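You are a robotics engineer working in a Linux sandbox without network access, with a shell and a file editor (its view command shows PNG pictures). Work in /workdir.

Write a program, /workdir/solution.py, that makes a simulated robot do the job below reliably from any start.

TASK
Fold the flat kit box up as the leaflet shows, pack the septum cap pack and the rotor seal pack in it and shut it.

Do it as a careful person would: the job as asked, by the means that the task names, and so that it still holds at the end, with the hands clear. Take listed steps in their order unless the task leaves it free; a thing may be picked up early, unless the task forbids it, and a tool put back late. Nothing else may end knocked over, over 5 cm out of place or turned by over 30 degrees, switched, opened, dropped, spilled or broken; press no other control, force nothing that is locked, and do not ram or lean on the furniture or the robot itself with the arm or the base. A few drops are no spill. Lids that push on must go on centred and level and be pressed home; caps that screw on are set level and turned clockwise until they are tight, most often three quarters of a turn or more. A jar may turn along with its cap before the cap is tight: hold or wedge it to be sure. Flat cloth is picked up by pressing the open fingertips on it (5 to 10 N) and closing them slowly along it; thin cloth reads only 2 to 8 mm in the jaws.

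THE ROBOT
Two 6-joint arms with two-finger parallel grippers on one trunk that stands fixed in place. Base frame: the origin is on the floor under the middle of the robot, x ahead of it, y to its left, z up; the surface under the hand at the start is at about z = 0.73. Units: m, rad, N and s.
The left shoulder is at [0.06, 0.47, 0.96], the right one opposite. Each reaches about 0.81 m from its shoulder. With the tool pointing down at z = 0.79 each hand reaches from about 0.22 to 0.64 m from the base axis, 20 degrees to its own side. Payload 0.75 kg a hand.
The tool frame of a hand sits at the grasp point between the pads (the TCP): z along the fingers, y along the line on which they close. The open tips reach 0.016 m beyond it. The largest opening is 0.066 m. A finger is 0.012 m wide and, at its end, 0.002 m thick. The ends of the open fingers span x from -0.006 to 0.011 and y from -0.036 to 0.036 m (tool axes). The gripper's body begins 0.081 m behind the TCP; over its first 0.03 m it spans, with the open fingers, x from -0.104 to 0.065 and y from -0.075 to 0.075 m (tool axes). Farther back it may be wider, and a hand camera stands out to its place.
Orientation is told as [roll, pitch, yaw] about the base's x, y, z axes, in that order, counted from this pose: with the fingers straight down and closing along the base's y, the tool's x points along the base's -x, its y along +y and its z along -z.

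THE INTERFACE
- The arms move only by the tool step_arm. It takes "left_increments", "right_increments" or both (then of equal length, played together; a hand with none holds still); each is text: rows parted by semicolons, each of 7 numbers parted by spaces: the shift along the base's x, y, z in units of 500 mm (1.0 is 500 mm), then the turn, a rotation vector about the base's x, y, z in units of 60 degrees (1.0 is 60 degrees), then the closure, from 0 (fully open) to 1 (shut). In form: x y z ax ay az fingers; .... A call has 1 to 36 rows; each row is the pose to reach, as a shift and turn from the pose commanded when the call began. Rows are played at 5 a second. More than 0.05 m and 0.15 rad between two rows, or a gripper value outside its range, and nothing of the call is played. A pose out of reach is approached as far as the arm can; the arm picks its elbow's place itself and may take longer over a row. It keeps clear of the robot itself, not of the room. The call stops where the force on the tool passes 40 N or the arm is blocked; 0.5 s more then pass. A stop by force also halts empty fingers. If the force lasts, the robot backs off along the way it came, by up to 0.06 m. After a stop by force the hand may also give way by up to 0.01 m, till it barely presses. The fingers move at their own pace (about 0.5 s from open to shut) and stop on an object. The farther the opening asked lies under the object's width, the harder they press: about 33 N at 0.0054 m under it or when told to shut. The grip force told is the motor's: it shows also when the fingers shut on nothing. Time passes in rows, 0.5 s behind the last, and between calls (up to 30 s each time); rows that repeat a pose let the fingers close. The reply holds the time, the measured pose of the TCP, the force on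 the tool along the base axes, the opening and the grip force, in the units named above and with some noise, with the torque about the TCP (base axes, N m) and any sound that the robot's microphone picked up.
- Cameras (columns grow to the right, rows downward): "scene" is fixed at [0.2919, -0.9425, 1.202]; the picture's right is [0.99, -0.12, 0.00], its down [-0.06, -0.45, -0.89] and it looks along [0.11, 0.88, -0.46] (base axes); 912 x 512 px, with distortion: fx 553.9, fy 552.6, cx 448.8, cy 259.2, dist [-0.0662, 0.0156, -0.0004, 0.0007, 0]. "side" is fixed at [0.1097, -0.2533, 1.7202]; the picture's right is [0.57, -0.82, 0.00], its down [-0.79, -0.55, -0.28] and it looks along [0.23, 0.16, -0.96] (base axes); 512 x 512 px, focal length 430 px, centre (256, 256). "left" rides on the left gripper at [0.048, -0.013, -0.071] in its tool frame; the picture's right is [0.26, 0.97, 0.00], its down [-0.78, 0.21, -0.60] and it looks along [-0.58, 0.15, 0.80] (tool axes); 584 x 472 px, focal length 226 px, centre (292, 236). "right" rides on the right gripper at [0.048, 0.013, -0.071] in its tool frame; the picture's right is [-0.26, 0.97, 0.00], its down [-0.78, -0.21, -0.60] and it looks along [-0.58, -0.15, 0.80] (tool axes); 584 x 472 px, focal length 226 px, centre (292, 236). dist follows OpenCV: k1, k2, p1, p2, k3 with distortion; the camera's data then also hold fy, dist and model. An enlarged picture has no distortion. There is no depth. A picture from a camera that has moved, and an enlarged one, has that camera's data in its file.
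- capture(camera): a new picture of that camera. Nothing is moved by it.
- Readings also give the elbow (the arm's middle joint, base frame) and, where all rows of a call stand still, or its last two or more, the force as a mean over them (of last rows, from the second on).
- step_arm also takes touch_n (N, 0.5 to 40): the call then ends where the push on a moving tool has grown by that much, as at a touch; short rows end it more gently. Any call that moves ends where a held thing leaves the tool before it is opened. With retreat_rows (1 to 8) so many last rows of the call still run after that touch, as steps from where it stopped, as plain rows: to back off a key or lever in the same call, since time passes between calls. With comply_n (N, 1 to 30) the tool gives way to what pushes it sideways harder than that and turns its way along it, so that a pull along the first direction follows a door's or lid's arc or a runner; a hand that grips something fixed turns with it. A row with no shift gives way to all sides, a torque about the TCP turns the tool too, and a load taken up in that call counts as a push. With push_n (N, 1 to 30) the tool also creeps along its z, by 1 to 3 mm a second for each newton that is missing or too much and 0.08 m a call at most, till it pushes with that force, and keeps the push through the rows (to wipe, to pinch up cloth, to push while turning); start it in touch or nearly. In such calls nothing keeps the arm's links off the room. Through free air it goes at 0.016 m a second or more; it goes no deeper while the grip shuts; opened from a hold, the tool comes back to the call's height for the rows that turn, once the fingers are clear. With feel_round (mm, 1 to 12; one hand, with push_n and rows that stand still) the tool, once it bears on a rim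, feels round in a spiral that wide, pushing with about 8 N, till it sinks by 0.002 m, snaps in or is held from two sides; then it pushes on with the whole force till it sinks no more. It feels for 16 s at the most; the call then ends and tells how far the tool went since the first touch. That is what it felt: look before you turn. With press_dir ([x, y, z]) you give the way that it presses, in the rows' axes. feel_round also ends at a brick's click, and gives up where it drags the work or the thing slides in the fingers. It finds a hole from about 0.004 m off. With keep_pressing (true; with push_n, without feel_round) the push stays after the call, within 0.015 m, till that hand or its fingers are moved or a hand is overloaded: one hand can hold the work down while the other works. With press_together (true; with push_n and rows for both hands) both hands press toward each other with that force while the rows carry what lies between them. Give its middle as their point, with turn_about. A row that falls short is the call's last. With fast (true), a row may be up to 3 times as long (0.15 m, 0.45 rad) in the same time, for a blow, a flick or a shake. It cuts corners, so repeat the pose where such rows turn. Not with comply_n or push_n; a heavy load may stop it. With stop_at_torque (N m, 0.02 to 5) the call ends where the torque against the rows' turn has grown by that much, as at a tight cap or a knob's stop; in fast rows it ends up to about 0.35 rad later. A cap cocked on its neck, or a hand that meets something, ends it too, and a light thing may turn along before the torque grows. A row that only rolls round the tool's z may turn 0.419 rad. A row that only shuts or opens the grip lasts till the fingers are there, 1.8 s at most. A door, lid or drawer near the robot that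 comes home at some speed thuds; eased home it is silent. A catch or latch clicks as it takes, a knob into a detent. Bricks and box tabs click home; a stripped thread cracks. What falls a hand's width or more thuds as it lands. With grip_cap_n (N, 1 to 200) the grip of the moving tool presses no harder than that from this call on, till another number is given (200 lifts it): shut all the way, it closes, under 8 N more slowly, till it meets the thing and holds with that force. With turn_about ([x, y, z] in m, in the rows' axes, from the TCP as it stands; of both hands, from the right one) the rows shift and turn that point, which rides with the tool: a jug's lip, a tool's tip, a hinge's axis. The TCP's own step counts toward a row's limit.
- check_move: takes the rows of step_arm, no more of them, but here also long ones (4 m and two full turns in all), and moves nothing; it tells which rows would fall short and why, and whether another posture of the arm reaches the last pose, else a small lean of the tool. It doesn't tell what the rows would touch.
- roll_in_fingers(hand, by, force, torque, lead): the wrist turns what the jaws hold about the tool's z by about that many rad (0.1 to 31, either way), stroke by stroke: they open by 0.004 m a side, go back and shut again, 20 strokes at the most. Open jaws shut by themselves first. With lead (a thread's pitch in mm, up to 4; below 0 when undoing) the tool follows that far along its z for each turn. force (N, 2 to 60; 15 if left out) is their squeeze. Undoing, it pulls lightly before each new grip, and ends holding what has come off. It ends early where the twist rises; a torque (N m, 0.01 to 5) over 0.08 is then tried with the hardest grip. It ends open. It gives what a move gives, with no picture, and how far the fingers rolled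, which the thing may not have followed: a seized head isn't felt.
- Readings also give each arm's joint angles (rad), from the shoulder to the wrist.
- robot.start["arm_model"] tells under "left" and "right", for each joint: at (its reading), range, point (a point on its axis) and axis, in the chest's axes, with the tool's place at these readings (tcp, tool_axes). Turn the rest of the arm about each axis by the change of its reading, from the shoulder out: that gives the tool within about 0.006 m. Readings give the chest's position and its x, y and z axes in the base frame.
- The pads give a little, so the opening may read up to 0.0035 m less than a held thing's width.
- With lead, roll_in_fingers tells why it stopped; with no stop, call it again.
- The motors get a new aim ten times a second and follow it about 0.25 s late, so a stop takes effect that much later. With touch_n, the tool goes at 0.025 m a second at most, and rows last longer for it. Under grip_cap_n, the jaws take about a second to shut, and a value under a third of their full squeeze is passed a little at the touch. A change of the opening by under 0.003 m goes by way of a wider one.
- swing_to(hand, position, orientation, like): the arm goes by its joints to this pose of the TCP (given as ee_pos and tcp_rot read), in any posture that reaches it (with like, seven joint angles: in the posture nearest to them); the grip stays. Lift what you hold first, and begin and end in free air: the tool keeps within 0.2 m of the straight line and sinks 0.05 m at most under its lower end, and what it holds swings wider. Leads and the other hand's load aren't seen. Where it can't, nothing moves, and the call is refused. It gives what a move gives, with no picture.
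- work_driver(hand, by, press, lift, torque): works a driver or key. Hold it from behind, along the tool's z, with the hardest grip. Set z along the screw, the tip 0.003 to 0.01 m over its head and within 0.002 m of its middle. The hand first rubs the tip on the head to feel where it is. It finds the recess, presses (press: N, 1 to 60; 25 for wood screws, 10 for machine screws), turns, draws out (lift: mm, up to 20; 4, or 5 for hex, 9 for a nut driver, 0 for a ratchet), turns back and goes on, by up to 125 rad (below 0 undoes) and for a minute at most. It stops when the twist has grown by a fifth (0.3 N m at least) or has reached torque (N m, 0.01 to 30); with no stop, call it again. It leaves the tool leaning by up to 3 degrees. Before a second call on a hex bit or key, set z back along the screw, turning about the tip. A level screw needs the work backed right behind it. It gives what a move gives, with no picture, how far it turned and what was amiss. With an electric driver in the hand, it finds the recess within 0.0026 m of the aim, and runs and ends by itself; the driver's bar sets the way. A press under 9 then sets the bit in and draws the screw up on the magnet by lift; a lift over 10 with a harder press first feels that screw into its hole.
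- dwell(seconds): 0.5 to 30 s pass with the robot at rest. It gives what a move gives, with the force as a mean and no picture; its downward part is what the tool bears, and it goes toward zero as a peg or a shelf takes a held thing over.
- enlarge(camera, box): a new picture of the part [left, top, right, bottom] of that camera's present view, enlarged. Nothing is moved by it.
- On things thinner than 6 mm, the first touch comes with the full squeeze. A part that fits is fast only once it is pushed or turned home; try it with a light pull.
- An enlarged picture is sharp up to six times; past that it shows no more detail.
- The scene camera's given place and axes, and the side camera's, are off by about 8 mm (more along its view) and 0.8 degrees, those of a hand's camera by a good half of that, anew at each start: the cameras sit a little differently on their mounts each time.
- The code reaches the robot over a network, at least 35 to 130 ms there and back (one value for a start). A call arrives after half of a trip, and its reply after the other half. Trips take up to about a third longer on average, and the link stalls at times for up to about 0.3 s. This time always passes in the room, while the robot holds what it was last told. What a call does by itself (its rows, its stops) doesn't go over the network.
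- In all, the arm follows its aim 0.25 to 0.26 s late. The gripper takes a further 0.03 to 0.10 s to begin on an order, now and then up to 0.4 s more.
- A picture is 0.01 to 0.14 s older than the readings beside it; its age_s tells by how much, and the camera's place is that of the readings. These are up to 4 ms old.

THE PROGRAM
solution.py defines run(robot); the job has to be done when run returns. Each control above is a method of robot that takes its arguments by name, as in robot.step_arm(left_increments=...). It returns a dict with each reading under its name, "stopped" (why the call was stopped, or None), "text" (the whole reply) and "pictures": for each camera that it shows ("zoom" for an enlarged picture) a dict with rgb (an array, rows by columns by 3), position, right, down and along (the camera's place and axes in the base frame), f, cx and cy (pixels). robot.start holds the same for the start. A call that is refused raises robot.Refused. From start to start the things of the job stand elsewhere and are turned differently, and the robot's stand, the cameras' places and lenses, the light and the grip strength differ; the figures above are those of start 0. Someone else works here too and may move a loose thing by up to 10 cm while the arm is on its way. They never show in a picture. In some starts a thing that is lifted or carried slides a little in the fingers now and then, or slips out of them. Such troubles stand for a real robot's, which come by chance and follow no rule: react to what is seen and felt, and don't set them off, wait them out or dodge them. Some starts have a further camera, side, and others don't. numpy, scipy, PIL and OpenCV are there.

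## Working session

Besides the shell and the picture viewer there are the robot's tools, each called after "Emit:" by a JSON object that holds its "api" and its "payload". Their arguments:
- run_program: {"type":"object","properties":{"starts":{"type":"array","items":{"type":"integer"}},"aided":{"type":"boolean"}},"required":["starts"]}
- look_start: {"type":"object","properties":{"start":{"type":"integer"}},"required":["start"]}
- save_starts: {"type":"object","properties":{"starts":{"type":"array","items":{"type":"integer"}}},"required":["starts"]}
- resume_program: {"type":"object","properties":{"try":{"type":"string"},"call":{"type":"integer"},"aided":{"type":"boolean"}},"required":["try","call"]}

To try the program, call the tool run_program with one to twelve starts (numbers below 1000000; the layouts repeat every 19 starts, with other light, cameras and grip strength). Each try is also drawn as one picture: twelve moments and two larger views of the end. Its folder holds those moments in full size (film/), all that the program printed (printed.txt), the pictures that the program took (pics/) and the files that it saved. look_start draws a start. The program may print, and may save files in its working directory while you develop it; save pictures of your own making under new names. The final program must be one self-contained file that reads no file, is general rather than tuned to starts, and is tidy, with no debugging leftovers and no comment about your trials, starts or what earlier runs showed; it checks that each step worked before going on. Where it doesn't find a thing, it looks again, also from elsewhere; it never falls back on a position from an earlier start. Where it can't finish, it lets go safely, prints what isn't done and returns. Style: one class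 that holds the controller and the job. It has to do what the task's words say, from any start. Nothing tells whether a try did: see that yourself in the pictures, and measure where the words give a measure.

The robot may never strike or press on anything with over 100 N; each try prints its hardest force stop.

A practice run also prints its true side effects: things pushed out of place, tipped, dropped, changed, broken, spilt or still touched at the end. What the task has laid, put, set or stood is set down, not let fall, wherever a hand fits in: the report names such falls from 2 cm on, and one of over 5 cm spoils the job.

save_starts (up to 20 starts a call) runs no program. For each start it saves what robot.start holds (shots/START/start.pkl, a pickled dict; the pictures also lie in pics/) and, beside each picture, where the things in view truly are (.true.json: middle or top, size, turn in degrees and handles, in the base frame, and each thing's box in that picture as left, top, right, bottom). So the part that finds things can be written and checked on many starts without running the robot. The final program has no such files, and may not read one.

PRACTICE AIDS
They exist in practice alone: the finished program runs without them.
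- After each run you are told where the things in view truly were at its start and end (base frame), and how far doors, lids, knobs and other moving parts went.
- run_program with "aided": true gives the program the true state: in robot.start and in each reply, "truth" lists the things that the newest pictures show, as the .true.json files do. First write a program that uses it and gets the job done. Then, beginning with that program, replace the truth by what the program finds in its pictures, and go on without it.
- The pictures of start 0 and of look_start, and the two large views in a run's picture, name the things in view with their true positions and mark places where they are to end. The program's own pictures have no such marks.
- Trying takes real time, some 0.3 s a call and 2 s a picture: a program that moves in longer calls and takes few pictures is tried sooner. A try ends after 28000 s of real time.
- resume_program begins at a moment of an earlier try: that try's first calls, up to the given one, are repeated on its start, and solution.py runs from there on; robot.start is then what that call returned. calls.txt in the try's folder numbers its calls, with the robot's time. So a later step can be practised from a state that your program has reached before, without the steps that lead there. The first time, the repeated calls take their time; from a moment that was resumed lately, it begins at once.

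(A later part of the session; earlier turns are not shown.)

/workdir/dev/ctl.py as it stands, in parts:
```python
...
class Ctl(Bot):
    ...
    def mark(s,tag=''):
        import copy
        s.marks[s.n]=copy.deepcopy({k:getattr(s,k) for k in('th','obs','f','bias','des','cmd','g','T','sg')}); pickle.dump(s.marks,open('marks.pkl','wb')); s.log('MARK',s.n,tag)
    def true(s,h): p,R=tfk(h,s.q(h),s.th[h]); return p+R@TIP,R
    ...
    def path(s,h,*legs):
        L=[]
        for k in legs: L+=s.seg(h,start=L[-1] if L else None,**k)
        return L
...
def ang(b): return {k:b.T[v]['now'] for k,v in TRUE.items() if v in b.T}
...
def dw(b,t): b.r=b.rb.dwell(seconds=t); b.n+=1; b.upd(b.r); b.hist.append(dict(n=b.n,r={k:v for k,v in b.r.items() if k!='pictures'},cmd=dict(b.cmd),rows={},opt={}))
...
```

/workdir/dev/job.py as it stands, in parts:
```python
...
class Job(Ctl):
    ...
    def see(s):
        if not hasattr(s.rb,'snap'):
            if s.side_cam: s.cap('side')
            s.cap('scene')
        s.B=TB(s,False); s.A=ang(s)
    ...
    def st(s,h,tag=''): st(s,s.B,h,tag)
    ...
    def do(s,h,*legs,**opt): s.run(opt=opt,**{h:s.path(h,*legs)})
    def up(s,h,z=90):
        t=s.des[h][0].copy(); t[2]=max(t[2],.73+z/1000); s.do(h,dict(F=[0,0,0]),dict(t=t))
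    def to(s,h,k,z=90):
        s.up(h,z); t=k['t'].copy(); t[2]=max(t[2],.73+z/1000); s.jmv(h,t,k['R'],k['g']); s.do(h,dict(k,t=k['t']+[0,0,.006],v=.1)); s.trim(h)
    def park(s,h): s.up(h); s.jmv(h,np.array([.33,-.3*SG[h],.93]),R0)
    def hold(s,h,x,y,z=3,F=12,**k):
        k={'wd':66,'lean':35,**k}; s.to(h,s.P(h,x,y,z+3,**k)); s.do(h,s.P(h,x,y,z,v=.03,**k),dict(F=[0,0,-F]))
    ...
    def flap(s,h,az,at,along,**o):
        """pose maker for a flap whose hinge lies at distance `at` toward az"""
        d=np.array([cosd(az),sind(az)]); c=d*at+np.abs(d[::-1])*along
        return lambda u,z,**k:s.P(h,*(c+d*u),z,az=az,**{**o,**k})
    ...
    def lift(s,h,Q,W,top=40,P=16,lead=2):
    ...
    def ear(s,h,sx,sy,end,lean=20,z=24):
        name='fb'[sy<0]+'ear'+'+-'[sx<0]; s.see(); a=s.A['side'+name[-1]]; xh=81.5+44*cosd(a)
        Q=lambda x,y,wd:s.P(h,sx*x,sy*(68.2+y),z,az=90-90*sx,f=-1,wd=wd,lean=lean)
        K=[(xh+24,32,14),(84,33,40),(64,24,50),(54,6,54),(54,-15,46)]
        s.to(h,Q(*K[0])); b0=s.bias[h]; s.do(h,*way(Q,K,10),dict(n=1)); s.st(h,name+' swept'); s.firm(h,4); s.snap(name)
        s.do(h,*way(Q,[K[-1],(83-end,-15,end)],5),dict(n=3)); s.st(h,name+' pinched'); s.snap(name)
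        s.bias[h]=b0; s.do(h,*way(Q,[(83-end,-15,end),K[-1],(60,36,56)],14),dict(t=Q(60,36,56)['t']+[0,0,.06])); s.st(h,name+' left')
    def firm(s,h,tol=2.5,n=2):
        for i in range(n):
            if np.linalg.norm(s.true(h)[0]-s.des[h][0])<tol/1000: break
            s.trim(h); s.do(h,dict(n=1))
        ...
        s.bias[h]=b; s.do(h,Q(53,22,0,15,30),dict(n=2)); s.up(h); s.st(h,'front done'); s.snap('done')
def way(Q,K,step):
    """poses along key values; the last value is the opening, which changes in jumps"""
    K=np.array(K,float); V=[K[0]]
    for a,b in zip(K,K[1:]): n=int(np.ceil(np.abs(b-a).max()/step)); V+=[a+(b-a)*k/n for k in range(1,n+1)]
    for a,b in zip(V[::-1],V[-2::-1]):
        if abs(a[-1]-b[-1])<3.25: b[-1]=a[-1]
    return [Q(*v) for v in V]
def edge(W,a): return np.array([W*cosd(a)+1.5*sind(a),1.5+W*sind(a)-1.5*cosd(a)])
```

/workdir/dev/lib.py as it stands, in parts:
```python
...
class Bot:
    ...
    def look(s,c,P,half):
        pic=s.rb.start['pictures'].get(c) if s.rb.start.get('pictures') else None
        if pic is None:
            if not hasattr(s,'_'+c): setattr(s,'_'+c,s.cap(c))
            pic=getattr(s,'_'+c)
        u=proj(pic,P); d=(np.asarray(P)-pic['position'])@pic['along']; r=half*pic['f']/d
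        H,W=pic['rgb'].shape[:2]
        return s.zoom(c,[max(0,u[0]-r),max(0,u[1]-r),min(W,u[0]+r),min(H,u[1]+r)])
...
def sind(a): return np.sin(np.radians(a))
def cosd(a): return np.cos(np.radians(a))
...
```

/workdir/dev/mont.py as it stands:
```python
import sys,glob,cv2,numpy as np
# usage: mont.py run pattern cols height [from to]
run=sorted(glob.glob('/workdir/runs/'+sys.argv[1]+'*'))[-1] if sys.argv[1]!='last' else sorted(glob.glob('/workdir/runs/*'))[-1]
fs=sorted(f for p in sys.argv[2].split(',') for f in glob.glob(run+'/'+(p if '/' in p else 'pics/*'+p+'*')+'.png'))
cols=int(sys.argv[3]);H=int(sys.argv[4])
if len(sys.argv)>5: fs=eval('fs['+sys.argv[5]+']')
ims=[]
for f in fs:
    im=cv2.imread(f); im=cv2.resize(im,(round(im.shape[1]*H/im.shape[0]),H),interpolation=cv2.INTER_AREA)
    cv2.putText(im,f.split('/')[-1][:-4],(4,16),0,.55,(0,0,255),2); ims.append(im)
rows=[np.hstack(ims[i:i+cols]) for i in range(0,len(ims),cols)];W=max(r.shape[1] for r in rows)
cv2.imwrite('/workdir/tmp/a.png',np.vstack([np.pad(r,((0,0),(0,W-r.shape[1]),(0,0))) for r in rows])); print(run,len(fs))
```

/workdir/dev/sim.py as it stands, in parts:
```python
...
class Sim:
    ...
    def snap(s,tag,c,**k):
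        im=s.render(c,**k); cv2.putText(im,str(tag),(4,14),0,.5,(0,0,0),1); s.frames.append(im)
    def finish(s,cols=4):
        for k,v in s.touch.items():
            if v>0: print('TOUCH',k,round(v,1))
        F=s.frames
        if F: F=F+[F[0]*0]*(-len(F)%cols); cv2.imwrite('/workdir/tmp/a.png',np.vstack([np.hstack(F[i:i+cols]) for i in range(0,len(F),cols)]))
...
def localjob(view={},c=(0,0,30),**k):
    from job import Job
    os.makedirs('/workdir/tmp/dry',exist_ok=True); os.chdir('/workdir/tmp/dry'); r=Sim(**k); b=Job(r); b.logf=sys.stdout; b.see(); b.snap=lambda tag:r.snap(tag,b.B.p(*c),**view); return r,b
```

```bash
cd /workdir; cat $(ls -d runs/* | tail -1)/log.txt
```

```text
67 lifted 29 12.1/0/2 11.7/8/-1 8.5/8/-2 5.7/9/-3 | 5.7/8/1 5.8/7/1 5.2/7/-1 4.8/5/-1 -2.3/0/-3 r e [-3 -2 -3] dR [ 0.4  0.7 -0.8] F [ 3  3 14] w 45.5 0 side+=6 [-4 -1] 
80 lifted 24 11.7/0/2 10.0/4/-0 9.8/11/-2 | 9.6/10/2 9.6/9/1 8.9/8/1 7.8/5/0 -5.2/6/-1 r e [-1 -4 -3] dR [ 0.5  0.5 -0.5] F [ 3 -2 13] w 42.6 6 side+=42 [-12  -3] 
   press 13 10 [ 4.  3. 15.]
85 over 85 d=17 r e [ 1 -1 -2] dR [0.  0.7 0.1] F [ 2  1 16] w 45.3 0 side+=55 [-14  -2] 
   press 19 8 [-6. -6. 16.]
90 over 99 d=20 r e [ 3 -1  1] dR [ 1.   0.2 -0.7] F [ 0 -5 17] w 40.7 6  [-17  -2] 
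   press 13 10 [ 8.  7. 16.]
95 over 99 d=20 r e [ 4 -3  0] dR [ 1.   0.4 -0.7] F [ 2 -2 20] w 41.8 8 side+=65 [-15  -3] 
  TEXT 100 right hand out of reach, approached as far as the arm can: row 1 (row 1: the arm would meet the robot's body; short by 0.019 m and 0.017 rad)
  TEXT 101 right hand out of reach, approached as far as the arm can: row 1 (row 1: the arm would meet the robot's body; short by 0.041 m and 0.017 rad)
110 lifted 6 12.3/0/-0 9.3/0/-1 6.4/0/-1 2.2/0/-2 | 2.2/0/-0 2.2/0/-3 2.2/0/-5 2.2/0/-7 -0.9/0/-6 r e [ 6 -6 56] dR [-4.4 -4.9 -4.9] F [-8 -9  2] w 46.9 0 side+=32 [0 0] 
  TEXT 115 right hand out of reach, approached as far as the arm can: row 1 (row 1: the arm would meet the robot's body; short by 0.017 m and 0.0 rad)
124 lifted 6 12.2/0/0 9.3/0/-1 6.5/0/-2 2.1/0/-3 | 2.1/0/-4 2.1/0/-7 2.1/0/-9 2.1/0/-9 -0.7/0/1 r e [ -1 -17  35] dR [-10.   -9.4  -8.2] F [-8 -9  2] w 47.1 0  [0 0] 
  TEXT 129 right hand out of reach, approached as far as the arm can: row 1 (row 1: the arm would meet the robot's body; short by 0.017 m and 0.017 rad)
138 lifted 7 12.5/0/1 9.3/0/-1 6.0/0/-2 2.4/0/-5 | 2.4/0/-6 2.4/0/-9 2.4/0/-10 2.4/0/-8 -0.7/0/12 r e [-12 -32  22] dR [-14.4 -14.4  -9.8] F [-7 -8  2] w 47.1 0  [0 0] 
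  TEXT 143 right hand out of reach, approached as far as the arm can: row 1 (row 1: the arm would meet the robot's body; short by 0.03 m and 0.017 rad)
152 lifted 15 11.6/0/1 9.1/0/-1 6.0/0/-3 2.8/0/-6 | 2.8/0/-7 2.8/0/-12 2.8/0/-12 2.8/0/-7 -1.2/0/21 r e [-21 -45  13] dR [-18.2 -19.   -9.3] F [-6 -9  3] w 46.6 0  [0 0] 
  TEXT 157 right hand out of reach, approached as far as the arm can: row 1 (row 1: the arm would meet the robot's body; short by 0.025 m and 0.017 rad)
  TEXT 166 right hand out of reach, approached as far as the arm can: row 4 (row 4: the arm would meet the robot's body; short by 0.005 m and 0.035 rad)
166 lifted 14 12.5/0/1 8.7/0/-1 5.4/0/-3 2.5/0/-7 | 2.5/0/-6 2.5/0/-11 2.5/0/-11 2.5/0/-3 -0.5/0/17 r e [-17 -56  19] dR [-17.9 -29.8  -4.3] F [-5 -8  2] w 47.3 0  [0 0] 
  TEXT 171 right hand out of reach, approached as far as the arm can: row 3 (row 3: the arm would meet the robot's body; short by 0.033 m and 0.052 rad)
  TEXT 179 right hand out of reach, approached as far as the arm can: row 2 (row 2: the arm would meet the robot's body; short by 0.008 m and 0.035 rad)
  TEXT 180 right hand out of reach, approached as far as the arm can: row 1 (row 1: the arm would meet the robot's body; short by 0.005 m and 0.035 rad)
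180 lifted 13 12.1/0/4 9.0/0/1 5.8/0/-3 3.0/0/-7 | 3.0/0/-2 3.0/0/-2 3.0/0/2 2.7/0/5 -1.3/0/8 r e [ -8 -85  51] dR [-12.5 -45.5   2.3] F [-4 -9  1] w 46.5 0  [0 0] 
  TEXT 184 right hand out of reach, approached as far as the arm can: row 13 (row 13: the arm is stretched; short by 0.006 m and 0.07 rad)
[ 0.3173 -0.0858  0.0494] {'front': 0.2, 'top': 0.6, 'inner': -0.0, 'back': 0.0, 'lid': -0.0, 'flap': 0.5, 'side+': 32.2, 'fear+': 0.1, 'bear+': 0.0, 'wing+': 0.3, 'side-': 0.4, 'fear-': 0.2, 'bear-': 0.1, 'wing-': 0.2}
MARK 184 sides
```

```bash
cd /workdir; python - <<'E'
s=open('dev/job.py').read()
s=s.replace("def way(Q,K,step):",'''    def turn(s,h,Q,W,a0,top,Fc=4,lead=1,dbg=None):
        """outer finger takes the edge and carries it up, then pushes the face over"""
        S=lambda u,z,pull=0,push=0,**k:Q(u,z,f=1,wd=50,rho=-8,pull=pull,push=push,**k); I=[]
        out=(Q(1,0)['t']-Q(0,0)['t'])*1e6
        def note():
            e=(s.true(h)[0]-s.des[h][0]); t=s.T['flat kit box']
            I.append(f"{e@out:.0f},{e[2]*1000:.1f}/{(np.array(t['centre'])-s.B.o)@out:.0f}={ang(s).get(dbg,-1):.0f}")
        e=edge(W,a0); flat=e[1]<5; ov=min(e[1]-2,12) if not flat else 0
        if flat:
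            s.to(h,S(W+4,4)); b=s.bias[h]; s.do(h,S(W+4,0,push=5,v=.02),dict(n=1)); note(); z0=(s.true(h)[0]-s.des[h][0])[2]*1000
            s.do(h,S(W+1,z0,-Fc,4,n=2),S(W-lead,z0,-Fc,0,n=4)); note()
        else: z0=0; s.to(h,S(e[0]+6,e[1]-ov)); b=s.bias[h]; s.do(h,S(e[0]+6,e[1]-ov),S(e[0]-lead,e[1]-ov,-Fc*.7,n=3)); note()
        for A in(range(2,9,2),range(10,21,3),range(23,36,4),range(40,56,5)):
            L=[S(edge(W,a)[0]-lead,edge(W,a)[1]-ov+z0,-Fc*np.interp(a,[20,55],[1,.5]),-1-Fc*sind(a)*0) for a in A if a>a0]
            if L: s.do(h,*L); note()
        r=W-14; z=edge(W,55)[1]-ov; K=[(edge(W,55)[0]-lead,z),(0,min(z,r))]+[(r*cosd(a)+1.5*sind(a),1.5+r*sind(a)-1.5*cosd(a)) for a in np.linspace(90,top,6)[1:]]
        s.do(h,*[S(*k,-2) for k in K[:2]],dict(n=1)); note()
        s.do(h,*[S(*k,-2*sind(a),-2*cosd(a),v=.06) for k,a in zip(K[2:],np.linspace(90,top,6)[1:])],dict(n=1)); note(); s.firm(h); note(); s.snap('top')
        s.bias[h]=b; s.do(h,*[S(*k,v=.1) for k in K[-2:0:-1]],S(22,r),S(22,70)); note(); s.log(s.n,'turn',dbg,' '.join(I))
def way(Q,K,step):''')
open('dev/job.py','w').write(s)
E
cat > dev/t1.py <<'E'
from sim import *
r,b=localjob(dict(az=-90,el=35,half=.2),c=(0,0,50),pose=(.385,-.05,0))
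s=b
s.hold('left',0,25,F=18)
for sg,n in((1,'side+'),(-1,'side-')):
    s.see(); s.turn('right',s.flap('right',90-90*sg,81.5,-45,lean=15),47.8,0,138,dbg=n)
r.finish()
E
cd dev; python t1.py
```

```text
18 turn side+ -1,0.3/0=0 1,2.8/0=4 -0,3.9/-0=13 -1,4.0/-0=25 -14,3.2/-0=13 -8,3.6/-0=13 -9,1.9/-0=13 -4,1.6/-0=13 -1,1.4/-0=13 0,2.3/-0=13
32 turn side- 1,0.0/0=0 1,0.1/-0=0 0,-0.8/-0=7 -0,-0.4/-1=19 -1,0.2/-1=37 -1,0.2/-1=56 4,0.9/-1=84 5,3.0/-1=126 5,0.8/-1=129 -1,-0.1/-1=69
TOUCH (15, 'left_d405', 'right_d405') 2.4
TOUCH (16, 'left_d405', 'right_d405') 1.3
```

```bash
cd /workdir; cat > solution.py <<'E'
import sys; sys.path.insert(0,'/workdir/dev')
from job import *
def run(robot):
    s=Job(robot,('030_start4',54)); s.strict=False
    s.see(); s.hold('left',0,45,F=18,lean=38); s.st('left','hold')
    for sg,n in((1,'side+'),(-1,'side-')):
        for i in range(3):
            s.see(); s.log(n,s.A[n],s.B.pose)
            if s.A[n]>60: break
            s.turn('right',s.flap('right',90-90*sg,81.5,-45,lean=15),47.8,s.A[n],138,dbg=n)
    s.park('right'); s.park('left'); s.see(); s.log(s.B.pose,s.A); s.mark('sides')
E
cat > dev/t1.py <<'E'
from sim import *
r,b=localjob(dict(az=-90,el=35,half=.2),c=(0,0,50),pose=(.393,-.078,0.04))
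s=b
s.hold('left',0,45,F=18,lean=38)
for sg,n in((1,'side+'),(-1,'side-')):
    s.see(); s.turn('right',s.flap('right',90-90*sg,81.5,-45,lean=15),47.8,0,138,dbg=n)
r.finish()
E
cd dev; python t1.py
```

```text
18 turn side+ -1,0.3/0=0 1,2.8/0=4 0,3.9/-0=13 -1,4.1/-0=25 -12,2.9/-0=9 -7,3.5/-0=9 -8,1.8/-0=9 -5,0.5/-0=9 -1,0.4/-0=9 0,2.2/-0=9
32 turn side- 2,-0.0/0=1 1,0.1/-0=1 -0,-0.8/-1=8 -1,-0.4/-1=19 -1,0.2/-1=36 -8,1.2/-1=17 -7,0.8/-1=16 -4,-1.5/-1=16 0,-1.5/-1=16 -1,-0.2/-1=16
TOUCH (15, 'left_d405', 'right_d405') 1.2
TOUCH (16, 'left_d405', 'right_d405') 0.8
```

Emit:
{"api": "resume_program", "payload": {"try": "030_start4", "call": 54, "aided": true}}

```text
start 4: the program ran to its end; ended at 238 s after 91 calls; force stops 0; side effects: none; picture: runs/043_start4/film.png
truly, at the start (base frame, m): flat kit box middle [0.373, -0.091, 0.731], turned -164.0 degrees; septum cap pack middle [0.349, 0.176, 0.742], turned -64.0 degrees; flat kit box inside top [0.374, -0.093, 0.733], turned -164.0 degrees; rotor seal pack middle [0.469, 0.15, 0.741], turned 113.0 degrees; flat kit box right side middle [0.272, -0.121, 0.731], turned to -0.0 degrees (shut 90.0, open 0.0); flat kit box front wall middle [0.346, 0.001, 0.731], turned to -0.0 degrees (shut 90.0, open 0.0); flat kit box back wall middle [0.4, -0.183, 0.731], turned to -0.0 degrees (shut 90.0, open 0.0); flat kit box right front ear middle [0.245, -0.027, 0.731], turned to -0.0 degrees (shut 90.0, open 0.0); flat kit box right back ear middle [0.298, -0.212, 0.731], turned to 0.0 degrees (shut 90.0, open 0.0); flat kit box wall top middle [0.339, 0.027, 0.731], turned to -0.0 degrees (shut 90.0, open 0.0); flat kit box left side middle [0.475, -0.062, 0.731], turned to -0.0 degrees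 (shut 90.0, open 0.0); flat kit box inner wall middle [0.331, 0.053, 0.731], turned to 0.0 degrees (shut 90.0, open 0.0); flat kit box left front ear middle [0.447, 0.032, 0.731], turned to -0.0 degrees (shut 90.0, open 0.0); flat kit box left back ear middle [0.501, -0.153, 0.731], turned to 0.0 degrees (shut 90.0, open 0.0); flat kit box lid middle [0.425, -0.27, 0.731], turned to 0.0 degrees (shut 90.0, open 0.0); flat kit box right lid wing middle [0.335, -0.3, 0.731], turned to 0.0 degrees (shut 90.0, open 0.0)
truly, at the end (base frame, m): flat kit box middle [0.39, -0.079, 0.732], turned -180.0 degrees; septum cap pack middle [0.349, 0.176, 0.742], turned -64.0 degrees; flat kit box inside top [0.39, -0.081, 0.733], turned -180.0 degrees; rotor seal pack middle [0.469, 0.15, 0.741], turned 113.0 degrees; flat kit box right lid wing middle [0.296, -0.269, 0.732], turned to 0.2 degrees (shut 90.0, open 0.0); flat kit box lid middle [0.391, -0.265, 0.732], turned to -0.0 degrees (shut 90.0, open 0.0); flat kit box lid flap middle [0.392, -0.351, 0.732], turned to 0.4 degrees (shut 90.0, open 0.0); flat kit box right back ear middle [0.285, -0.175, 0.732], turned to 0.0 degrees (shut 90.0, open 0.0); flat kit box back wall middle [0.391, -0.175, 0.732], turned to -0.0 degrees (shut 90.0, open 0.0); flat kit box left lid wing middle [0.487, -0.268, 0.732], turned to 0.2 degrees (shut 90.0, open 0.0); flat kit box left back ear middle [0.496, -0.174, 0.732], turned to 0.0 degrees (shut 90.0, open 0.0); flat kit box right side middle [0.285, -0.08, 0.732], turned to 0.0 degrees (shut 90.0, open 0.0); flat kit box inner wall middle [0.389, 0.071, 0.732], turned to -0.0 degrees (shut 90.0, open 0.0); flat kit box wall top middle [0.39, 0.044, 0.732], turned to 0.9 degrees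 (shut 90.0, open 0.0); flat kit box left side middle [0.496, -0.079, 0.732], turned to 0.0 degrees (shut 90.0, open 0.0); flat kit box right front ear middle [0.284, 0.018, 0.732], turned to 0.1 degrees (shut 90.0, open 0.0)
truly, parts that move: flat kit box right side turns from 90 (shut) to 0 (open) degrees: -0 at the start, -0 to 13.9 on the way, 0 at the end; flat kit box front wall turns from 90 (shut) to 0 (open) degrees: -0 at the start, -0 to 0.1 on the way, 0.1 at the end; flat kit box back wall turns from 90 (shut) to 0 (open) degrees: -0 at the start, -0 to -0 on the way, -0 at the end; flat kit box right front ear turns from 90 (shut) to 0 (open) degrees: -0 at the start, -0 to 0.1 on the way, 0.1 at the end; flat kit box right back ear turns from 90 (shut) to 0 (open) degrees: 0 at the start, 0 to 0.1 on the way, 0 at the end; flat kit box wall top turns from 90 (shut) to 0 (open) degrees: -0 at the start, -0 to 1 on the way, 0.9 at the end; flat kit box left side turns from 90 (shut) to 0 (open) degrees: -0 at the start, -0 to 14.6 on the way, 0 at the end; flat kit box inner wall turns from 90 (shut) to 0 (open) degrees: 0 at the start, 0 to 0 on the way, -0 at the end
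```

```bash
cd /workdir; cat $(ls -d runs/* | tail -1)/log.txt
```

```text
58 hold l e [ 2 -1  0] dR [-0.4  0.1  0.7] F [ 1  0 19] w 65.6 0  [0 0] 
side+ 0.1 [ 0.3926 -0.0777  0.0391]
72 turn side+ -2,-0.2/0=0 -1,0.1/-1=0 -4,-0.3/-3=8 -19,0.4/-3=0 -13,0.1/-3=0 -8,0.7/-3=0 -9,0.3/-3=0 -6,-2.0/-3=0 -3,-0.9/-3=0 1,1.1/-3=0
side+ 0.0 [ 0.3902 -0.0793  0.0186]
86 turn side+ 0,-1.0/-0=0 0,0.3/-0=0 -1,-1.1/-1=6 -2,-2.7/-2=15 -16,-3.8/-2=0 -9,-2.6/-2=0 -11,-3.8/-2=0 -9,-6.6/-2=0 -2,1.0/-2=0 2,-2.2/-2=0
side+ 0.0 [ 0.3881 -0.0802  0.0011]
100 turn side+ -3,-1.2/-0=0 0,1.4/-0=0 -1,-0.8/-0=6 -20,-1.3/-1=0 -17,-2.6/-1=0 -8,-2.0/-1=0 -11,-3.5/-1=0 -7,-3.9/-1=0 -1,-1.0/-1=0 -1,-1.9/-1=0
side- 0.1 [ 0.3868 -0.0808 -0.0103]
114 turn side- 1,0.7/-0=0 -1,0.1/-0=-0 -1,-1.6/-1=6 -17,6.4/-1=0 -12,4.8/-1=0 -10,2.3/-1=0 -11,4.9/-1=0 -6,2.0/-1=0 -0,1.0/-1=0 -2,1.6/-1=0
side- 0.0 [ 0.3883 -0.0803 -0.0026]
128 turn side- 1,0.1/0=0 0,-0.1/0=-0 -1,-2.0/-1=5 -18,4.7/-1=0 -13,4.5/-1=0 -10,4.7/-1=0 -9,4.2/-1=0 -4,0.5/-1=0 -3,1.0/-1=0 -0,1.6/-1=0
side- 0.0 [ 0.3892 -0.0801  0.0013]
141 turn side- 2,0.1/0=0 -0,0.0/0=-0 -1,-4.2/-1=3 -0,-3.4/-1=14 -14,3.3/-1=0 -9,2.2/-1=0 -11,1.3/-1=0 -8,1.3/-1=0 -2,0.7/-1=0 -1,-0.4/-1=0
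[ 0.3903 -0.0794  0.005 ] {'front': 0.1, 'top': 0.9, 'inner': -0.0, 'back': -0.0, 'lid': -0.0, 'flap': 0.4, 'side+': 0.0, 'fear+': 0.1, 'bear+': 0.0, 'wing+': 0.2, 'side-': 0.0, 'fear-': 0.1, 'bear-': 0.0, 'wing-': 0.2}
MARK 145 sides
```

```bash
cd /workdir; cat > solution.py <<'E'
import sys; sys.path.insert(0,'/workdir/dev')
from job import *
def run(robot):
    s=Job(robot,('030_start4',54)); s.strict=False; h='right'; W=47.8
    s.see(); s.hold('left',0,45,F=20,lean=38)
    for sg,n,Fc,mode in((1,'side+',4,'creep'),(1,'side+',7,'creep'),(-1,'side-',4,'creep'),(-1,'side-',4,'fast'),(1,'side+',7,'slow')):
        s.see(); Q=s.flap(h,90-90*sg,81.5,-45,lean=15); I=[]
        S=lambda u,z,pull=0,push=0,**k:Q(u,z,f=1,wd=50,rho=-8,pull=pull,push=push,**k)
        out=(Q(1,0)['t']-Q(0,0)['t'])*1e6
        def note():
            e=(s.true(h)[0]-s.des[h][0]); t=s.T['flat kit box']
            I.append(f"{e@out:.0f},{e[2]*1000:.1f}/{(np.array(t['centre'])-s.B.o)@out:.0f}={ang(s)[n]:.1f}")
        s.to(h,S(W+4,4)); s.do(h,S(W+4,0,push=5,v=.02),dict(n=1)); note(); z0=(s.true(h)[0]-s.des[h][0])[2]*1000
        s.do(h,S(W+1,z0,-Fc,4,n=2),S(W-1,z0,-Fc,0,n=4)); note(); E=lambda a:S(edge(W,a)[0]-1,edge(W,a)[1]+z0,-Fc,-1,v=.2)
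        if mode=='creep':
            s.look('scene',s.B.p(sg*125,-45,10),.03); s.cap('scene')
            s.do(h,*map(E,(3,6,9))); note()
            for t in(1,2,4): dw(s,t); note()
            s.look('scene',s.B.p(sg*125,-45,10),.03); s.cap('scene'); s.do(h,*map(E,(6,3,0)))
        elif mode=='fast': s.do(h,*map(E,(10,20,30))); note(); dw(s,2); note()
        else:
            for A in((3,6,9),(11,13),(15,17),(19,21),(24,27,30)): s.do(h,*map(E,A)); note()
        s.do(h,S(W+5,s.B.inv(s.des[h][0])[2]-3,n=2)); s.up(h); s.see(); s.log(n,Fc,mode,' '.join(I),'rest',s.A[n])
E
```

```text
(no output)
```

Emit:
{"api": "resume_program", "payload": {"try": "030_start4", "call": 54, "aided": true}}

```text
start 4: the program ran to its end; ended at 203 s after 74 calls; force stops 1, the hardest at 40 N; side effects: kit box is still touched; picture: runs/044_start4/film.png
truly, at the start (base frame, m): flat kit box middle [0.373, -0.091, 0.731], turned -164.0 degrees; septum cap pack middle [0.349, 0.176, 0.742], turned -64.0 degrees; flat kit box inside top [0.374, -0.093, 0.733], turned -164.0 degrees; rotor seal pack middle [0.469, 0.15, 0.741], turned 113.0 degrees; flat kit box right side middle [0.272, -0.121, 0.731], turned to -0.0 degrees (shut 90.0, open 0.0); flat kit box front wall middle [0.346, 0.001, 0.731], turned to -0.0 degrees (shut 90.0, open 0.0); flat kit box back wall middle [0.4, -0.183, 0.731], turned to -0.0 degrees (shut 90.0, open 0.0); flat kit box right front ear middle [0.245, -0.027, 0.731], turned to -0.0 degrees (shut 90.0, open 0.0); flat kit box right back ear middle [0.298, -0.212, 0.731], turned to 0.0 degrees (shut 90.0, open 0.0); flat kit box wall top middle [0.339, 0.027, 0.731], turned to -0.0 degrees (shut 90.0, open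 0.0); flat kit box left side middle [0.475, -0.062, 0.731], turned to -0.0 degrees (shut 90.0, open 0.0); flat kit box inner wall middle [0.331, 0.053, 0.731], turned to 0.0 degrees (shut 90.0, open 0.0); flat kit box left front ear middle [0.447, 0.032, 0.731], turned to -0.0 degrees (shut 90.0, open 0.0); flat kit box left back ear middle [0.501, -0.153, 0.731], turned to 0.0 degrees (shut 90.0, open 0.0); flat kit box lid middle [0.425, -0.27, 0.731], turned to 0.0 degrees (shut 90.0, open 0.0); flat kit box right lid wing middle [0.335, -0.3, 0.731], turned to 0.0 degrees (shut 90.0, open 0.0)
truly, at the end (base frame, m): flat kit box middle [0.362, -0.074, 0.731], turned 171.0 degrees; septum cap pack middle [0.349, 0.176, 0.742], turned -64.0 degrees; flat kit box inside top [0.362, -0.076, 0.733], turned 171.0 degrees; rotor seal pack middle [0.469, 0.15, 0.741], turned 113.0 degrees; flat kit box front wall middle [0.376, 0.021, 0.732], turned to 0.0 degrees (shut 90.0, open 0.0); flat kit box wall top middle [0.38, 0.048, 0.732], turned to 0.8 degrees (shut 90.0, open 0.0); flat kit box left front ear middle [0.481, 0.006, 0.732], turned to 0.2 degrees (shut 90.0, open 0.0); flat kit box left side middle [0.466, -0.09, 0.732], turned to 0.0 degrees (shut 90.0, open 0.0); flat kit box inner wall middle [0.384, 0.074, 0.732], turned to -0.0 degrees (shut 90.0, open 0.0); flat kit box left back ear middle [0.452, -0.184, 0.732], turned to 0.4 degrees (shut 90.0, open 0.0); flat kit box right front ear middle [0.272, 0.038, 0.732], turned to 0.1 degrees (shut 90.0, open 0.0); flat kit box right side middle [0.257, -0.059, 0.732], turned to 0.1 degrees (shut 90.0, open 0.0); flat kit box back wall middle [0.348, -0.169, 0.731], turned to -0.0 degrees (shut 90.0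, open 0.0); flat kit box right back ear middle [0.243, -0.153, 0.732], turned to 0.0 degrees (shut 90.0, open 0.0); flat kit box left lid wing middle [0.428, -0.275, 0.732], turned to 0.3 degrees (shut 90.0, open 0.0); flat kit box lid middle [0.334, -0.258, 0.731], turned to -0.0 degrees (shut 90.0, open 0.0)
truly, parts that move: flat kit box right side turns from 90 (shut) to 0 (open) degrees: -0 at the start, -0 to 5.2 on the way, 0.1 at the end; flat kit box front wall turns from 90 (shut) to 0 (open) degrees: -0 at the start, -0 to 0.2 on the way, 0 at the end; flat kit box back wall turns from 90 (shut) to 0 (open) degrees: -0 at the start, -0 to -0 on the way, -0 at the end; flat kit box right front ear turns from 90 (shut) to 0 (open) degrees: -0 at the start, -0 to 0.1 on the way, 0.1 at the end; flat kit box right back ear turns from 90 (shut) to 0 (open) degrees: 0 at the start, 0 to 0 on the way, 0 at the end; flat kit box wall top turns from 90 (shut) to 0 (open) degrees: -0 at the start, -0 to 1 on the way, 0.8 at the end; flat kit box left side turns from 90 (shut) to 0 (open) degrees: -0 at the start, -0 to 10.3 on the way, 0 at the end; flat kit box inner wall turns from 90 (shut) to 0 (open) degrees: 0 at the start, 0 to 0 on the way, -0 at the end
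```

```bash
cd /workdir; cat $(ls -d runs/* | tail -1)/log.txt; python dev/mont.py last zoom 3 400
```

```text
side+ 4 creep -2,-1.3/0=0.1 -0,0.8/-1=0.2 -1,0.9/-1=9.6 -2,1.5/-2=9.9 -3,2.0/-2=10.3 -16,3.4/-3=0.0 rest 0.0
side+ 7 creep -1,-1.1/-0=0.0 -3,1.5/-1=0.3 -6,-1.3/-4=6.0 -7,-1.3/-4=6.6 -6,-0.2/-4=7.2 -7,0.4/-4=8.0 rest 0.0
side- 4 creep 4,0.6/-0=0.1 -1,-0.4/-1=-0.0 -2,-4.4/-1=3.3 -2,-4.4/-2=3.7 -2,-3.8/-2=4.3 -2,-3.4/-2=5.2 rest 0.0
  stopped: 112 in row 5 (right hand): the force on the tool passed its limit 
side- 4 fast 1,-0.2/0=0.0 0,0.0/0=0.0 -20,11.1/0=0.1 -20,11.4/-1=0.1 rest 0.1
side+ 7 slow -1,-0.2/0=0.1 -28,0.9/-27=-0.0 -31,-4.3/-28=0.0 -32,-3.1/-28=0.0 -32,-4.4/-28=0.0 -30,-3.7/-28=0.0 -31,-4.7/-28=0.0 rest 0.0
/workdir/runs/044_start4 6
```

View /workdir/tmp/a.png

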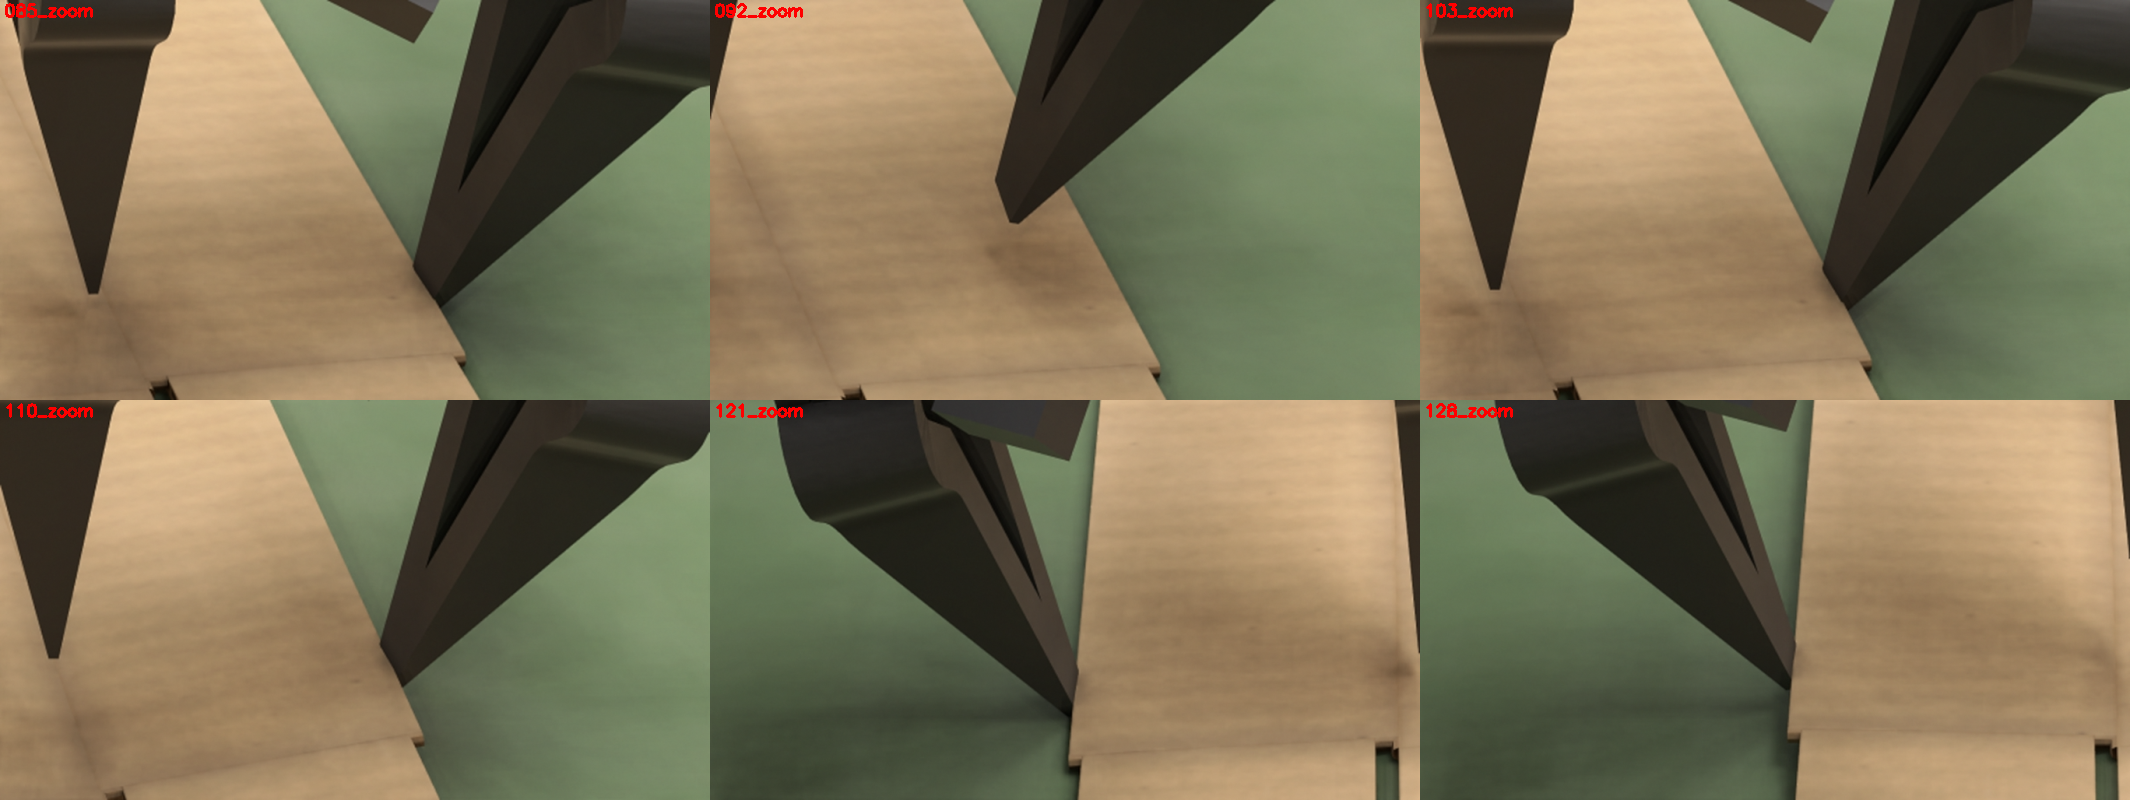

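```bash
cd /workdir; python - <<'E'
s=open('dev/job.py').read()
a=s.index("        e=edge(W,a0); flat"); b=s.index("        for A in(range(2,9,2)")
s=s[:a]+'''        e=edge(W,a0); ov=min(e[1],14); z0=0
        s.to(h,S(e[0]+5,e[1]-ov+4)); b=s.bias[h]
        if e[1]<14: s.do(h,S(e[0]+5,0,push=3,v=.02),dict(n=1)); note(); z0=(s.true(h)[0]-s.des[h][0])[2]*1000+.5
        s.do(h,S(e[0]+4,e[1]-ov+z0),S(e[0]-lead,e[1]-ov+z0,-Fc,0,n=4)); note()
'''+s[b:]
s=s.replace("for A in(range(2,9,2),range(10,21,3),range(23,36,4),range(40,56,5)):","for A in(range(8,33,4),range(36,57,5)):")
open('dev/job.py','w').write(s)
E
cat > solution.py <<'E'
import sys; sys.path.insert(0,'/workdir/dev')
from job import *
def run(robot):
    s=Job(robot,('030_start4',54)); s.strict=False; h='right'
    s.see(); s.hold('left',0,50,F=18,lean=38)
    for sg,n in((1,'side+'),(-1,'side-')):
        for i in range(6):
            s.see(); s.log(n,s.A[n],s.B.pose)
            if s.A[n]>60: break
            if s.A[n]<4: s.lift(h,s.flap(h,90-90*sg,81.5,-45),47.8,top=30,P=18)
            else: s.turn(h,s.flap(h,90-90*sg,81.5,-45,lean=15),47.8,s.A[n],138,dbg=n)
    s.park('right'); s.park('left'); s.see(); s.log(s.B.pose,s.A); s.mark('sides')
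    if min(s.A['side+'],s.A['side-'])<55: return
    s.hold('right',0,-40,wd=40,F=15)
    s.ear('left',1,1,26,lean=25); s.ear('left',-1,1,26); s.park('left'); s.park('right'); s.see()
    s.hold('left',0,110,F=15)
    s.ear('right',1,-1,7); s.ear('right',-1,-1,7); s.park('left'); s.park('right'); s.see(); s.log(s.B.pose,s.A); s.mark('ears')
E
```

```text
(no output)
```

Emit:
{"api": "resume_program", "payload": {"try": "030_start4", "call": 54, "aided": true}}

```text
start 4: the program ran to its end; ended at 343 s after 128 calls; force stops 0; side effects: none; picture: runs/045_start4/film.png
truly, at the start (base frame, m): flat kit box middle [0.373, -0.091, 0.731], turned -164.0 degrees; septum cap pack middle [0.349, 0.176, 0.742], turned -64.0 degrees; flat kit box inside top [0.374, -0.093, 0.733], turned -164.0 degrees; rotor seal pack middle [0.469, 0.15, 0.741], turned 113.0 degrees; flat kit box right side middle [0.272, -0.121, 0.731], turned to -0.0 degrees (shut 90.0, open 0.0); flat kit box front wall middle [0.346, 0.001, 0.731], turned to -0.0 degrees (shut 90.0, open 0.0); flat kit box back wall middle [0.4, -0.183, 0.731], turned to -0.0 degrees (shut 90.0, open 0.0); flat kit box right front ear middle [0.245, -0.027, 0.731], turned to -0.0 degrees (shut 90.0, open 0.0); flat kit box right back ear middle [0.298, -0.212, 0.731], turned to 0.0 degrees (shut 90.0, open 0.0); flat kit box wall top middle [0.339, 0.027, 0.731], turned to -0.0 degrees (shut 90.0, open 0.0); flat kit box left side middle [0.475, -0.062, 0.731], turned to -0.0 degrees (shut 90.0, open 0.0); flat kit box inner wall middle [0.331, 0.053, 0.731], turned to 0.0 degrees (shut 90.0, open 0.0); flat kit box left front ear middle [0.447, 0.032, 0.731], turned to -0.0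 degrees (shut 90.0, open 0.0); flat kit box left back ear middle [0.501, -0.153, 0.731], turned to 0.0 degrees (shut 90.0, open 0.0); flat kit box lid middle [0.425, -0.27, 0.731], turned to 0.0 degrees (shut 90.0, open 0.0); flat kit box right lid wing middle [0.335, -0.3, 0.731], turned to 0.0 degrees (shut 90.0, open 0.0)
truly, at the end (base frame, m): flat kit box middle [0.413, -0.079, 0.732], turned -179.0 degrees; septum cap pack middle [0.349, 0.176, 0.742], turned -64.0 degrees; flat kit box inside top [0.413, -0.081, 0.733], turned -179.0 degrees; rotor seal pack middle [0.469, 0.15, 0.741], turned 113.0 degrees; flat kit box right lid wing middle [0.322, -0.27, 0.732], turned to 0.2 degrees (shut 90.0, open 0.0); flat kit box right back ear middle [0.327, -0.176, 0.755], turned to 2.6 degrees (shut 90.0, open 0.0); flat kit box lid middle [0.417, -0.265, 0.732], turned to 0.0 degrees (shut 90.0, open 0.0); flat kit box lid flap middle [0.419, -0.351, 0.732], turned to 0.4 degrees (shut 90.0, open 0.0); flat kit box back wall middle [0.415, -0.175, 0.732], turned to -0.1 degrees (shut 90.0, open 0.0); flat kit box left back ear middle [0.48, -0.145, 0.764], turned to 91.0 degrees (shut 90.0, open 0.0); flat kit box left lid wing middle [0.512, -0.266, 0.732], turned to 0.2 degrees (shut 90.0, open 0.0); flat kit box right side middle [0.324, -0.081, 0.755], turned to 71.6 degrees (shut 90.0, open 0.0); flat kit box inner wall middle [0.41, 0.071, 0.732], turned to 0.7 degrees (shut 90.0, open 0.0); flat kit box right front ear middle [0.321, 0.016, 0.754], turned to -1.6 degrees (shut 90.0, open 0.0); flat kit box left side middle [0.503, -0.077, 0.754], turned to 68.3 degrees (shut 90.0, open 0.0); flat kit box wall top middle [0.41, 0.044, 0.732], turned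 to 1.0 degrees (shut 90.0, open 0.0)
truly, parts that move: flat kit box right side turns from 90 (shut) to 0 (open) degrees: -0 at the start, -0 to 135 on the way, 71.6 at the end; flat kit box front wall turns from 90 (shut) to 0 (open) degrees: -0 at the start, -0.1 to 0.6 on the way, 0.1 at the end; flat kit box back wall turns from 90 (shut) to 0 (open) degrees: -0 at the start, -0.5 to 0.3 on the way, -0.1 at the end; flat kit box right front ear turns from 90 (shut) to 0 (open) degrees: -0 at the start, -28.8 to 1.7 on the way, -1.6 at the end; flat kit box right back ear turns from 90 (shut) to 0 (open) degrees: 0 at the start, -1.4 to 5.4 on the way, 2.6 at the end; flat kit box wall top turns from 90 (shut) to 0 (open) degrees: -0 at the start, -0.2 to 1 on the way, 1 at the end; flat kit box left side turns from 90 (shut) to 0 (open) degrees: -0 at the start, -0 to 129.8 on the way, 68.3 at the end; flat kit box inner wall turns from 90 (shut) to 0 (open) degrees: 0 at the start, 0 to 0.9 on the way, 0.7 at the end
```

```bash
cd /workdir; cat $(ls -d runs/* | tail -1)/log.txt
```

```text
side+ 0.1 [ 0.3926 -0.0778  0.0385]
69 lifted 23 12.8/0/1 12.5/8/-0 9.1/12/-2 | 9.1/11/2 8.7/10/2 8.4/9/1 4.0/0/0 r e [ 0 -3 -2] dR [ 0.   0.6 -1. ] F [12 10  9] w 51.8 0  [-1  0] 
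side+ 0.9 [ 0.3916 -0.0784  0.0356]
83 lifted 19 11.5/0/2 11.2/7/1 9.4/9/-1 5.3/8/-2 | 5.2/8/2 5.2/7/2 4.5/6/2 3.8/4/2 3.5/3/1 r e [ 1 -5 -1] dR [ 0.1  0.1 -0.5] F [14 12  7] w 51.3 3 side+=35 [-2 -1] 
side+ 12.1 [ 0.3899 -0.0795  0.0231]
96 turn side+ -2,-0.4/0=12 -1,0.5/0=14 -1,-0.8/0=32 0,-2.0/0=54 5,1.9/0=83 6,3.5/0=124 3,1.3/-1=130 0,-2.3/-1=68
side+ 68.4 [ 0.3892 -0.0796  0.0165]
side- 0.1 [ 0.3892 -0.0796  0.0165]
108 lifted 17 11.6/0/4 9.2/0/2 8.7/8/-0 6.3/12/-0 | 6.2/12/2 5.8/11/1 5.4/10/0 0.9/0/-1 r e [ 1 -1 -2] dR [-0.3 -0.4  0.2] F [-7 -8 19] w 48.7 0 side+=68 fear+=-5 [0 0] 
side- 1.3 [ 0.3895 -0.0796  0.0192]
122 lifted 24 11.3/0/4 8.7/0/2 8.6/8/-0 8.3/17/-2 | 8.1/16/2 7.9/16/2 7.4/14/1 7.2/13/1 5.6/9/1 r e [-1 -2 -1] dR [-0.6 -0.2 -0. ] F [-13 -17  30] w 53.4 9 side-=37 [1 1] 
side- 13.6 [ 0.3898 -0.0794  0.0185]
135 turn side- 1,0.9/-0=14 -0,0.4/-0=12 -0,0.3/-0=31 2,-1.2/-0=52 2,3.3/-1=86 2,2.7/-1=130 -0,0.6/-1=135 -0,0.2/-1=71
side- 71.3 [ 0.3909 -0.0793  0.0243]
[ 0.3908 -0.0791  0.0239] {'front': 0.5, 'top': 0.8, 'inner': -0.0, 'back': -0.0, 'lid': 0.0, 'flap': 0.4, 'side+': 68.3, 'fear+': -4.7, 'bear+': 0.0, 'wing+': 0.2, 'side-': 71.3, 'fear-': -10.1, 'bear-': -1.4, 'wing-': 0.2}
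MARK 139 sides
147 fear+ swept l e [4 0 2] dR [ 0.2 -0.1  0.1] F [0 2 3] w 46.5 0 side+=65 fear+=122 side-=71 fear-=-10 [0 0] 
149 fear+ pinched l e [ 4  4 -3] dR [-0.2  0.2  0.8] F [ 18 -17  -7] w 26.5 1 side+=84 fear+=127 [0 0] 
150 fear+ left l e [4 0 2] dR [-0.4 -0.2  0.6] F [ 2 -1 -6] w 55.5 0 side+=66 fear+=70 [0 0] 
154 fear- swept l e [-2 -3  3] dR [ 0.2 -0.1  0.6] F [-9 14  5] w 45.4 0 side-=123 fear-=-0 [10 -8] 
157 fear- pinched l e [-4 -2  2] dR [-0.3  0.1 -0.8] F [-8 11  2] w 25.8 0 side-=114 fear-=2 [10 -8] 
158 fear- left l e [ 3 -1  3] dR [-0.  -0.6  0.6] F [-1  0 -7] w 56.0 0 side-=72 [11 -8] 
170 bear+ swept r e [ 1 -3  2] dR [-0.2  0.1 -0.1] F [-12  -8   4] w 46.3 0 bear+=117 [0 0] 
171 bear+ pinched r e [ 1 -3  2] dR [-0.   0.2 -0.3] F [-10  -8   2] w 6.5 1 side+=88 bear+=168 [0 0] 
172 bear+ left r e [-2 -2  0] dR [ 0.   0.2 -0.1] F [ 0 -1 -7] w 56.1 0 side+=68 bear+=91 [0 0] 
176 bear- swept r e [ 0  1 -1] dR [ 0.1  0.4 -0.4] F [-10  -8   4] w 45.9 0 side-=127 fear-=-2 [12  8] 
177 bear- pinched r e [ 0  0 -2] dR [-0.   0.6 -0.6] F [ 6  7 -8] w 7.8 0 side-=96 bear-=5 [12  8] 
178 bear- left r e [1 0 1] dR [ 0.1  0.1 -0.6] F [-2  1 -7] w 55.6 0 side-=72 bear-=3 [14  8] 
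[ 0.4129 -0.0791  0.023 ] {'front': 0.1, 'top': 1.0, 'inner': 0.7, 'back': -0.1, 'lid': 0.0, 'flap': 0.4, 'side+': 68.3, 'fear+': 69.2, 'bear+': 91.0, 'wing+': 0.2, 'side-': 71.6, 'fear-': -1.6, 'bear-': 2.6, 'wing-': 0.2}
MARK 182 ears
```

```bash
cd /workdir; ls runs/045_start4/film; python - <<'E'
import pickle
H=pickle.load(open('runs/045_start4/hist.pkl','rb'))
for h in H:
    if 150<h['n']<180: print(h['n'],round(h['r']['time_s']),{t['name'][13:]:t['now'] for t in h['r']['truth'] if 'now' in t and 'right' in t['name'] and 'wing' not in t['name']})
E
python dev/mont.py last 'film/*' 3 400 6:
```

```text
00_93s.png
01_105s.png
02_120s.png
03_136s.png
04_152s.png
05_170s.png
06_202s.png
07_225s.png
08_253s.png
09_287s.png
10_320s.png
11_343s.png
151 260 {'right side': 71.3, 'right back ear': -1.4, 'right front ear': -10.1}
152 262 {'right front ear': -10.1, 'right side': 71.3, 'right back ear': -1.4}
153 264 {'right front ear': -10.1, 'right side': 71.3, 'right back ear': -1.4}
154 267 {'right front ear': -0.0, 'right side': 123.2, 'right back ear': -1.3}
155 268 {'right front ear': -0.0, 'right side': 123.1, 'right back ear': -1.3}
156 268 {'right front ear': -0.0, 'right side': 123.5, 'right back ear': -1.3}
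157 270 {'right front ear': 1.7, 'right side': 113.6, 'right back ear': -1.3}
158 273 {'right front ear': 0.7, 'right side': 71.5, 'right back ear': -1.3}
159 274 {'right front ear': 0.7, 'right side': 71.4, 'right back ear': -1.3}
160 278 {'right side': 71.4, 'right back ear': -1.3, 'right front ear': 0.7}
161 280 {'right side': 71.3, 'right back ear': -1.3, 'right front ear': 0.7}
162 287 {'right back ear': -1.3, 'right side': 71.3, 'right front ear': 0.7}
163 288 {'right back ear': -1.3, 'right side': 71.3, 'right front ear': 0.7}
164 294 {'right front ear': 0.7, 'right side': 71.3, 'right back ear': -1.3}
165 295 {'right front ear': 0.7, 'right side': 71.3, 'right back ear': -1.3}
166 296 {'right front ear': 0.7, 'right side': 71.3, 'right back ear': -1.3}
167 298 {'right front ear': 0.7, 'right side': 71.3, 'right back ear': -1.3}
168 303 {'right front ear': 0.7, 'right side': 71.3}
169 304 {'right front ear': 0.7, 'right side': 71.3}
170 308 {'right front ear': 0.7, 'right side': 71.3, 'right back ear': -1.3}
171 312 {'right front ear': 0.7, 'right side': 71.3, 'right back ear': -1.3}
172 315 {'right front ear': 0.7, 'right side': 71.3, 'right back ear': -1.3}
173 316 {'right front ear': 0.7, 'right side': 71.3, 'right back ear': -1.3}
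174 319 {'right back ear': -1.3, 'right front ear': 0.7, 'right side': 71.3}
175 320 {'right back ear': -1.3, 'right front ear': 0.7, 'right side': 71.3}
176 323 {'right back ear': 0.8, 'right side': 127.0, 'right front ear': -1.6}
177 326 {'right back ear': 5.4, 'right side': 96.3, 'right front ear': -1.6}
178 329 {'right back ear': 2.6, 'right front ear': -1.6, 'right side': 71.7}
179 331 {'right back ear': 2.6, 'right front ear': -1.6, 'right side': 71.6}
/workdir/runs/045_start4 6
```

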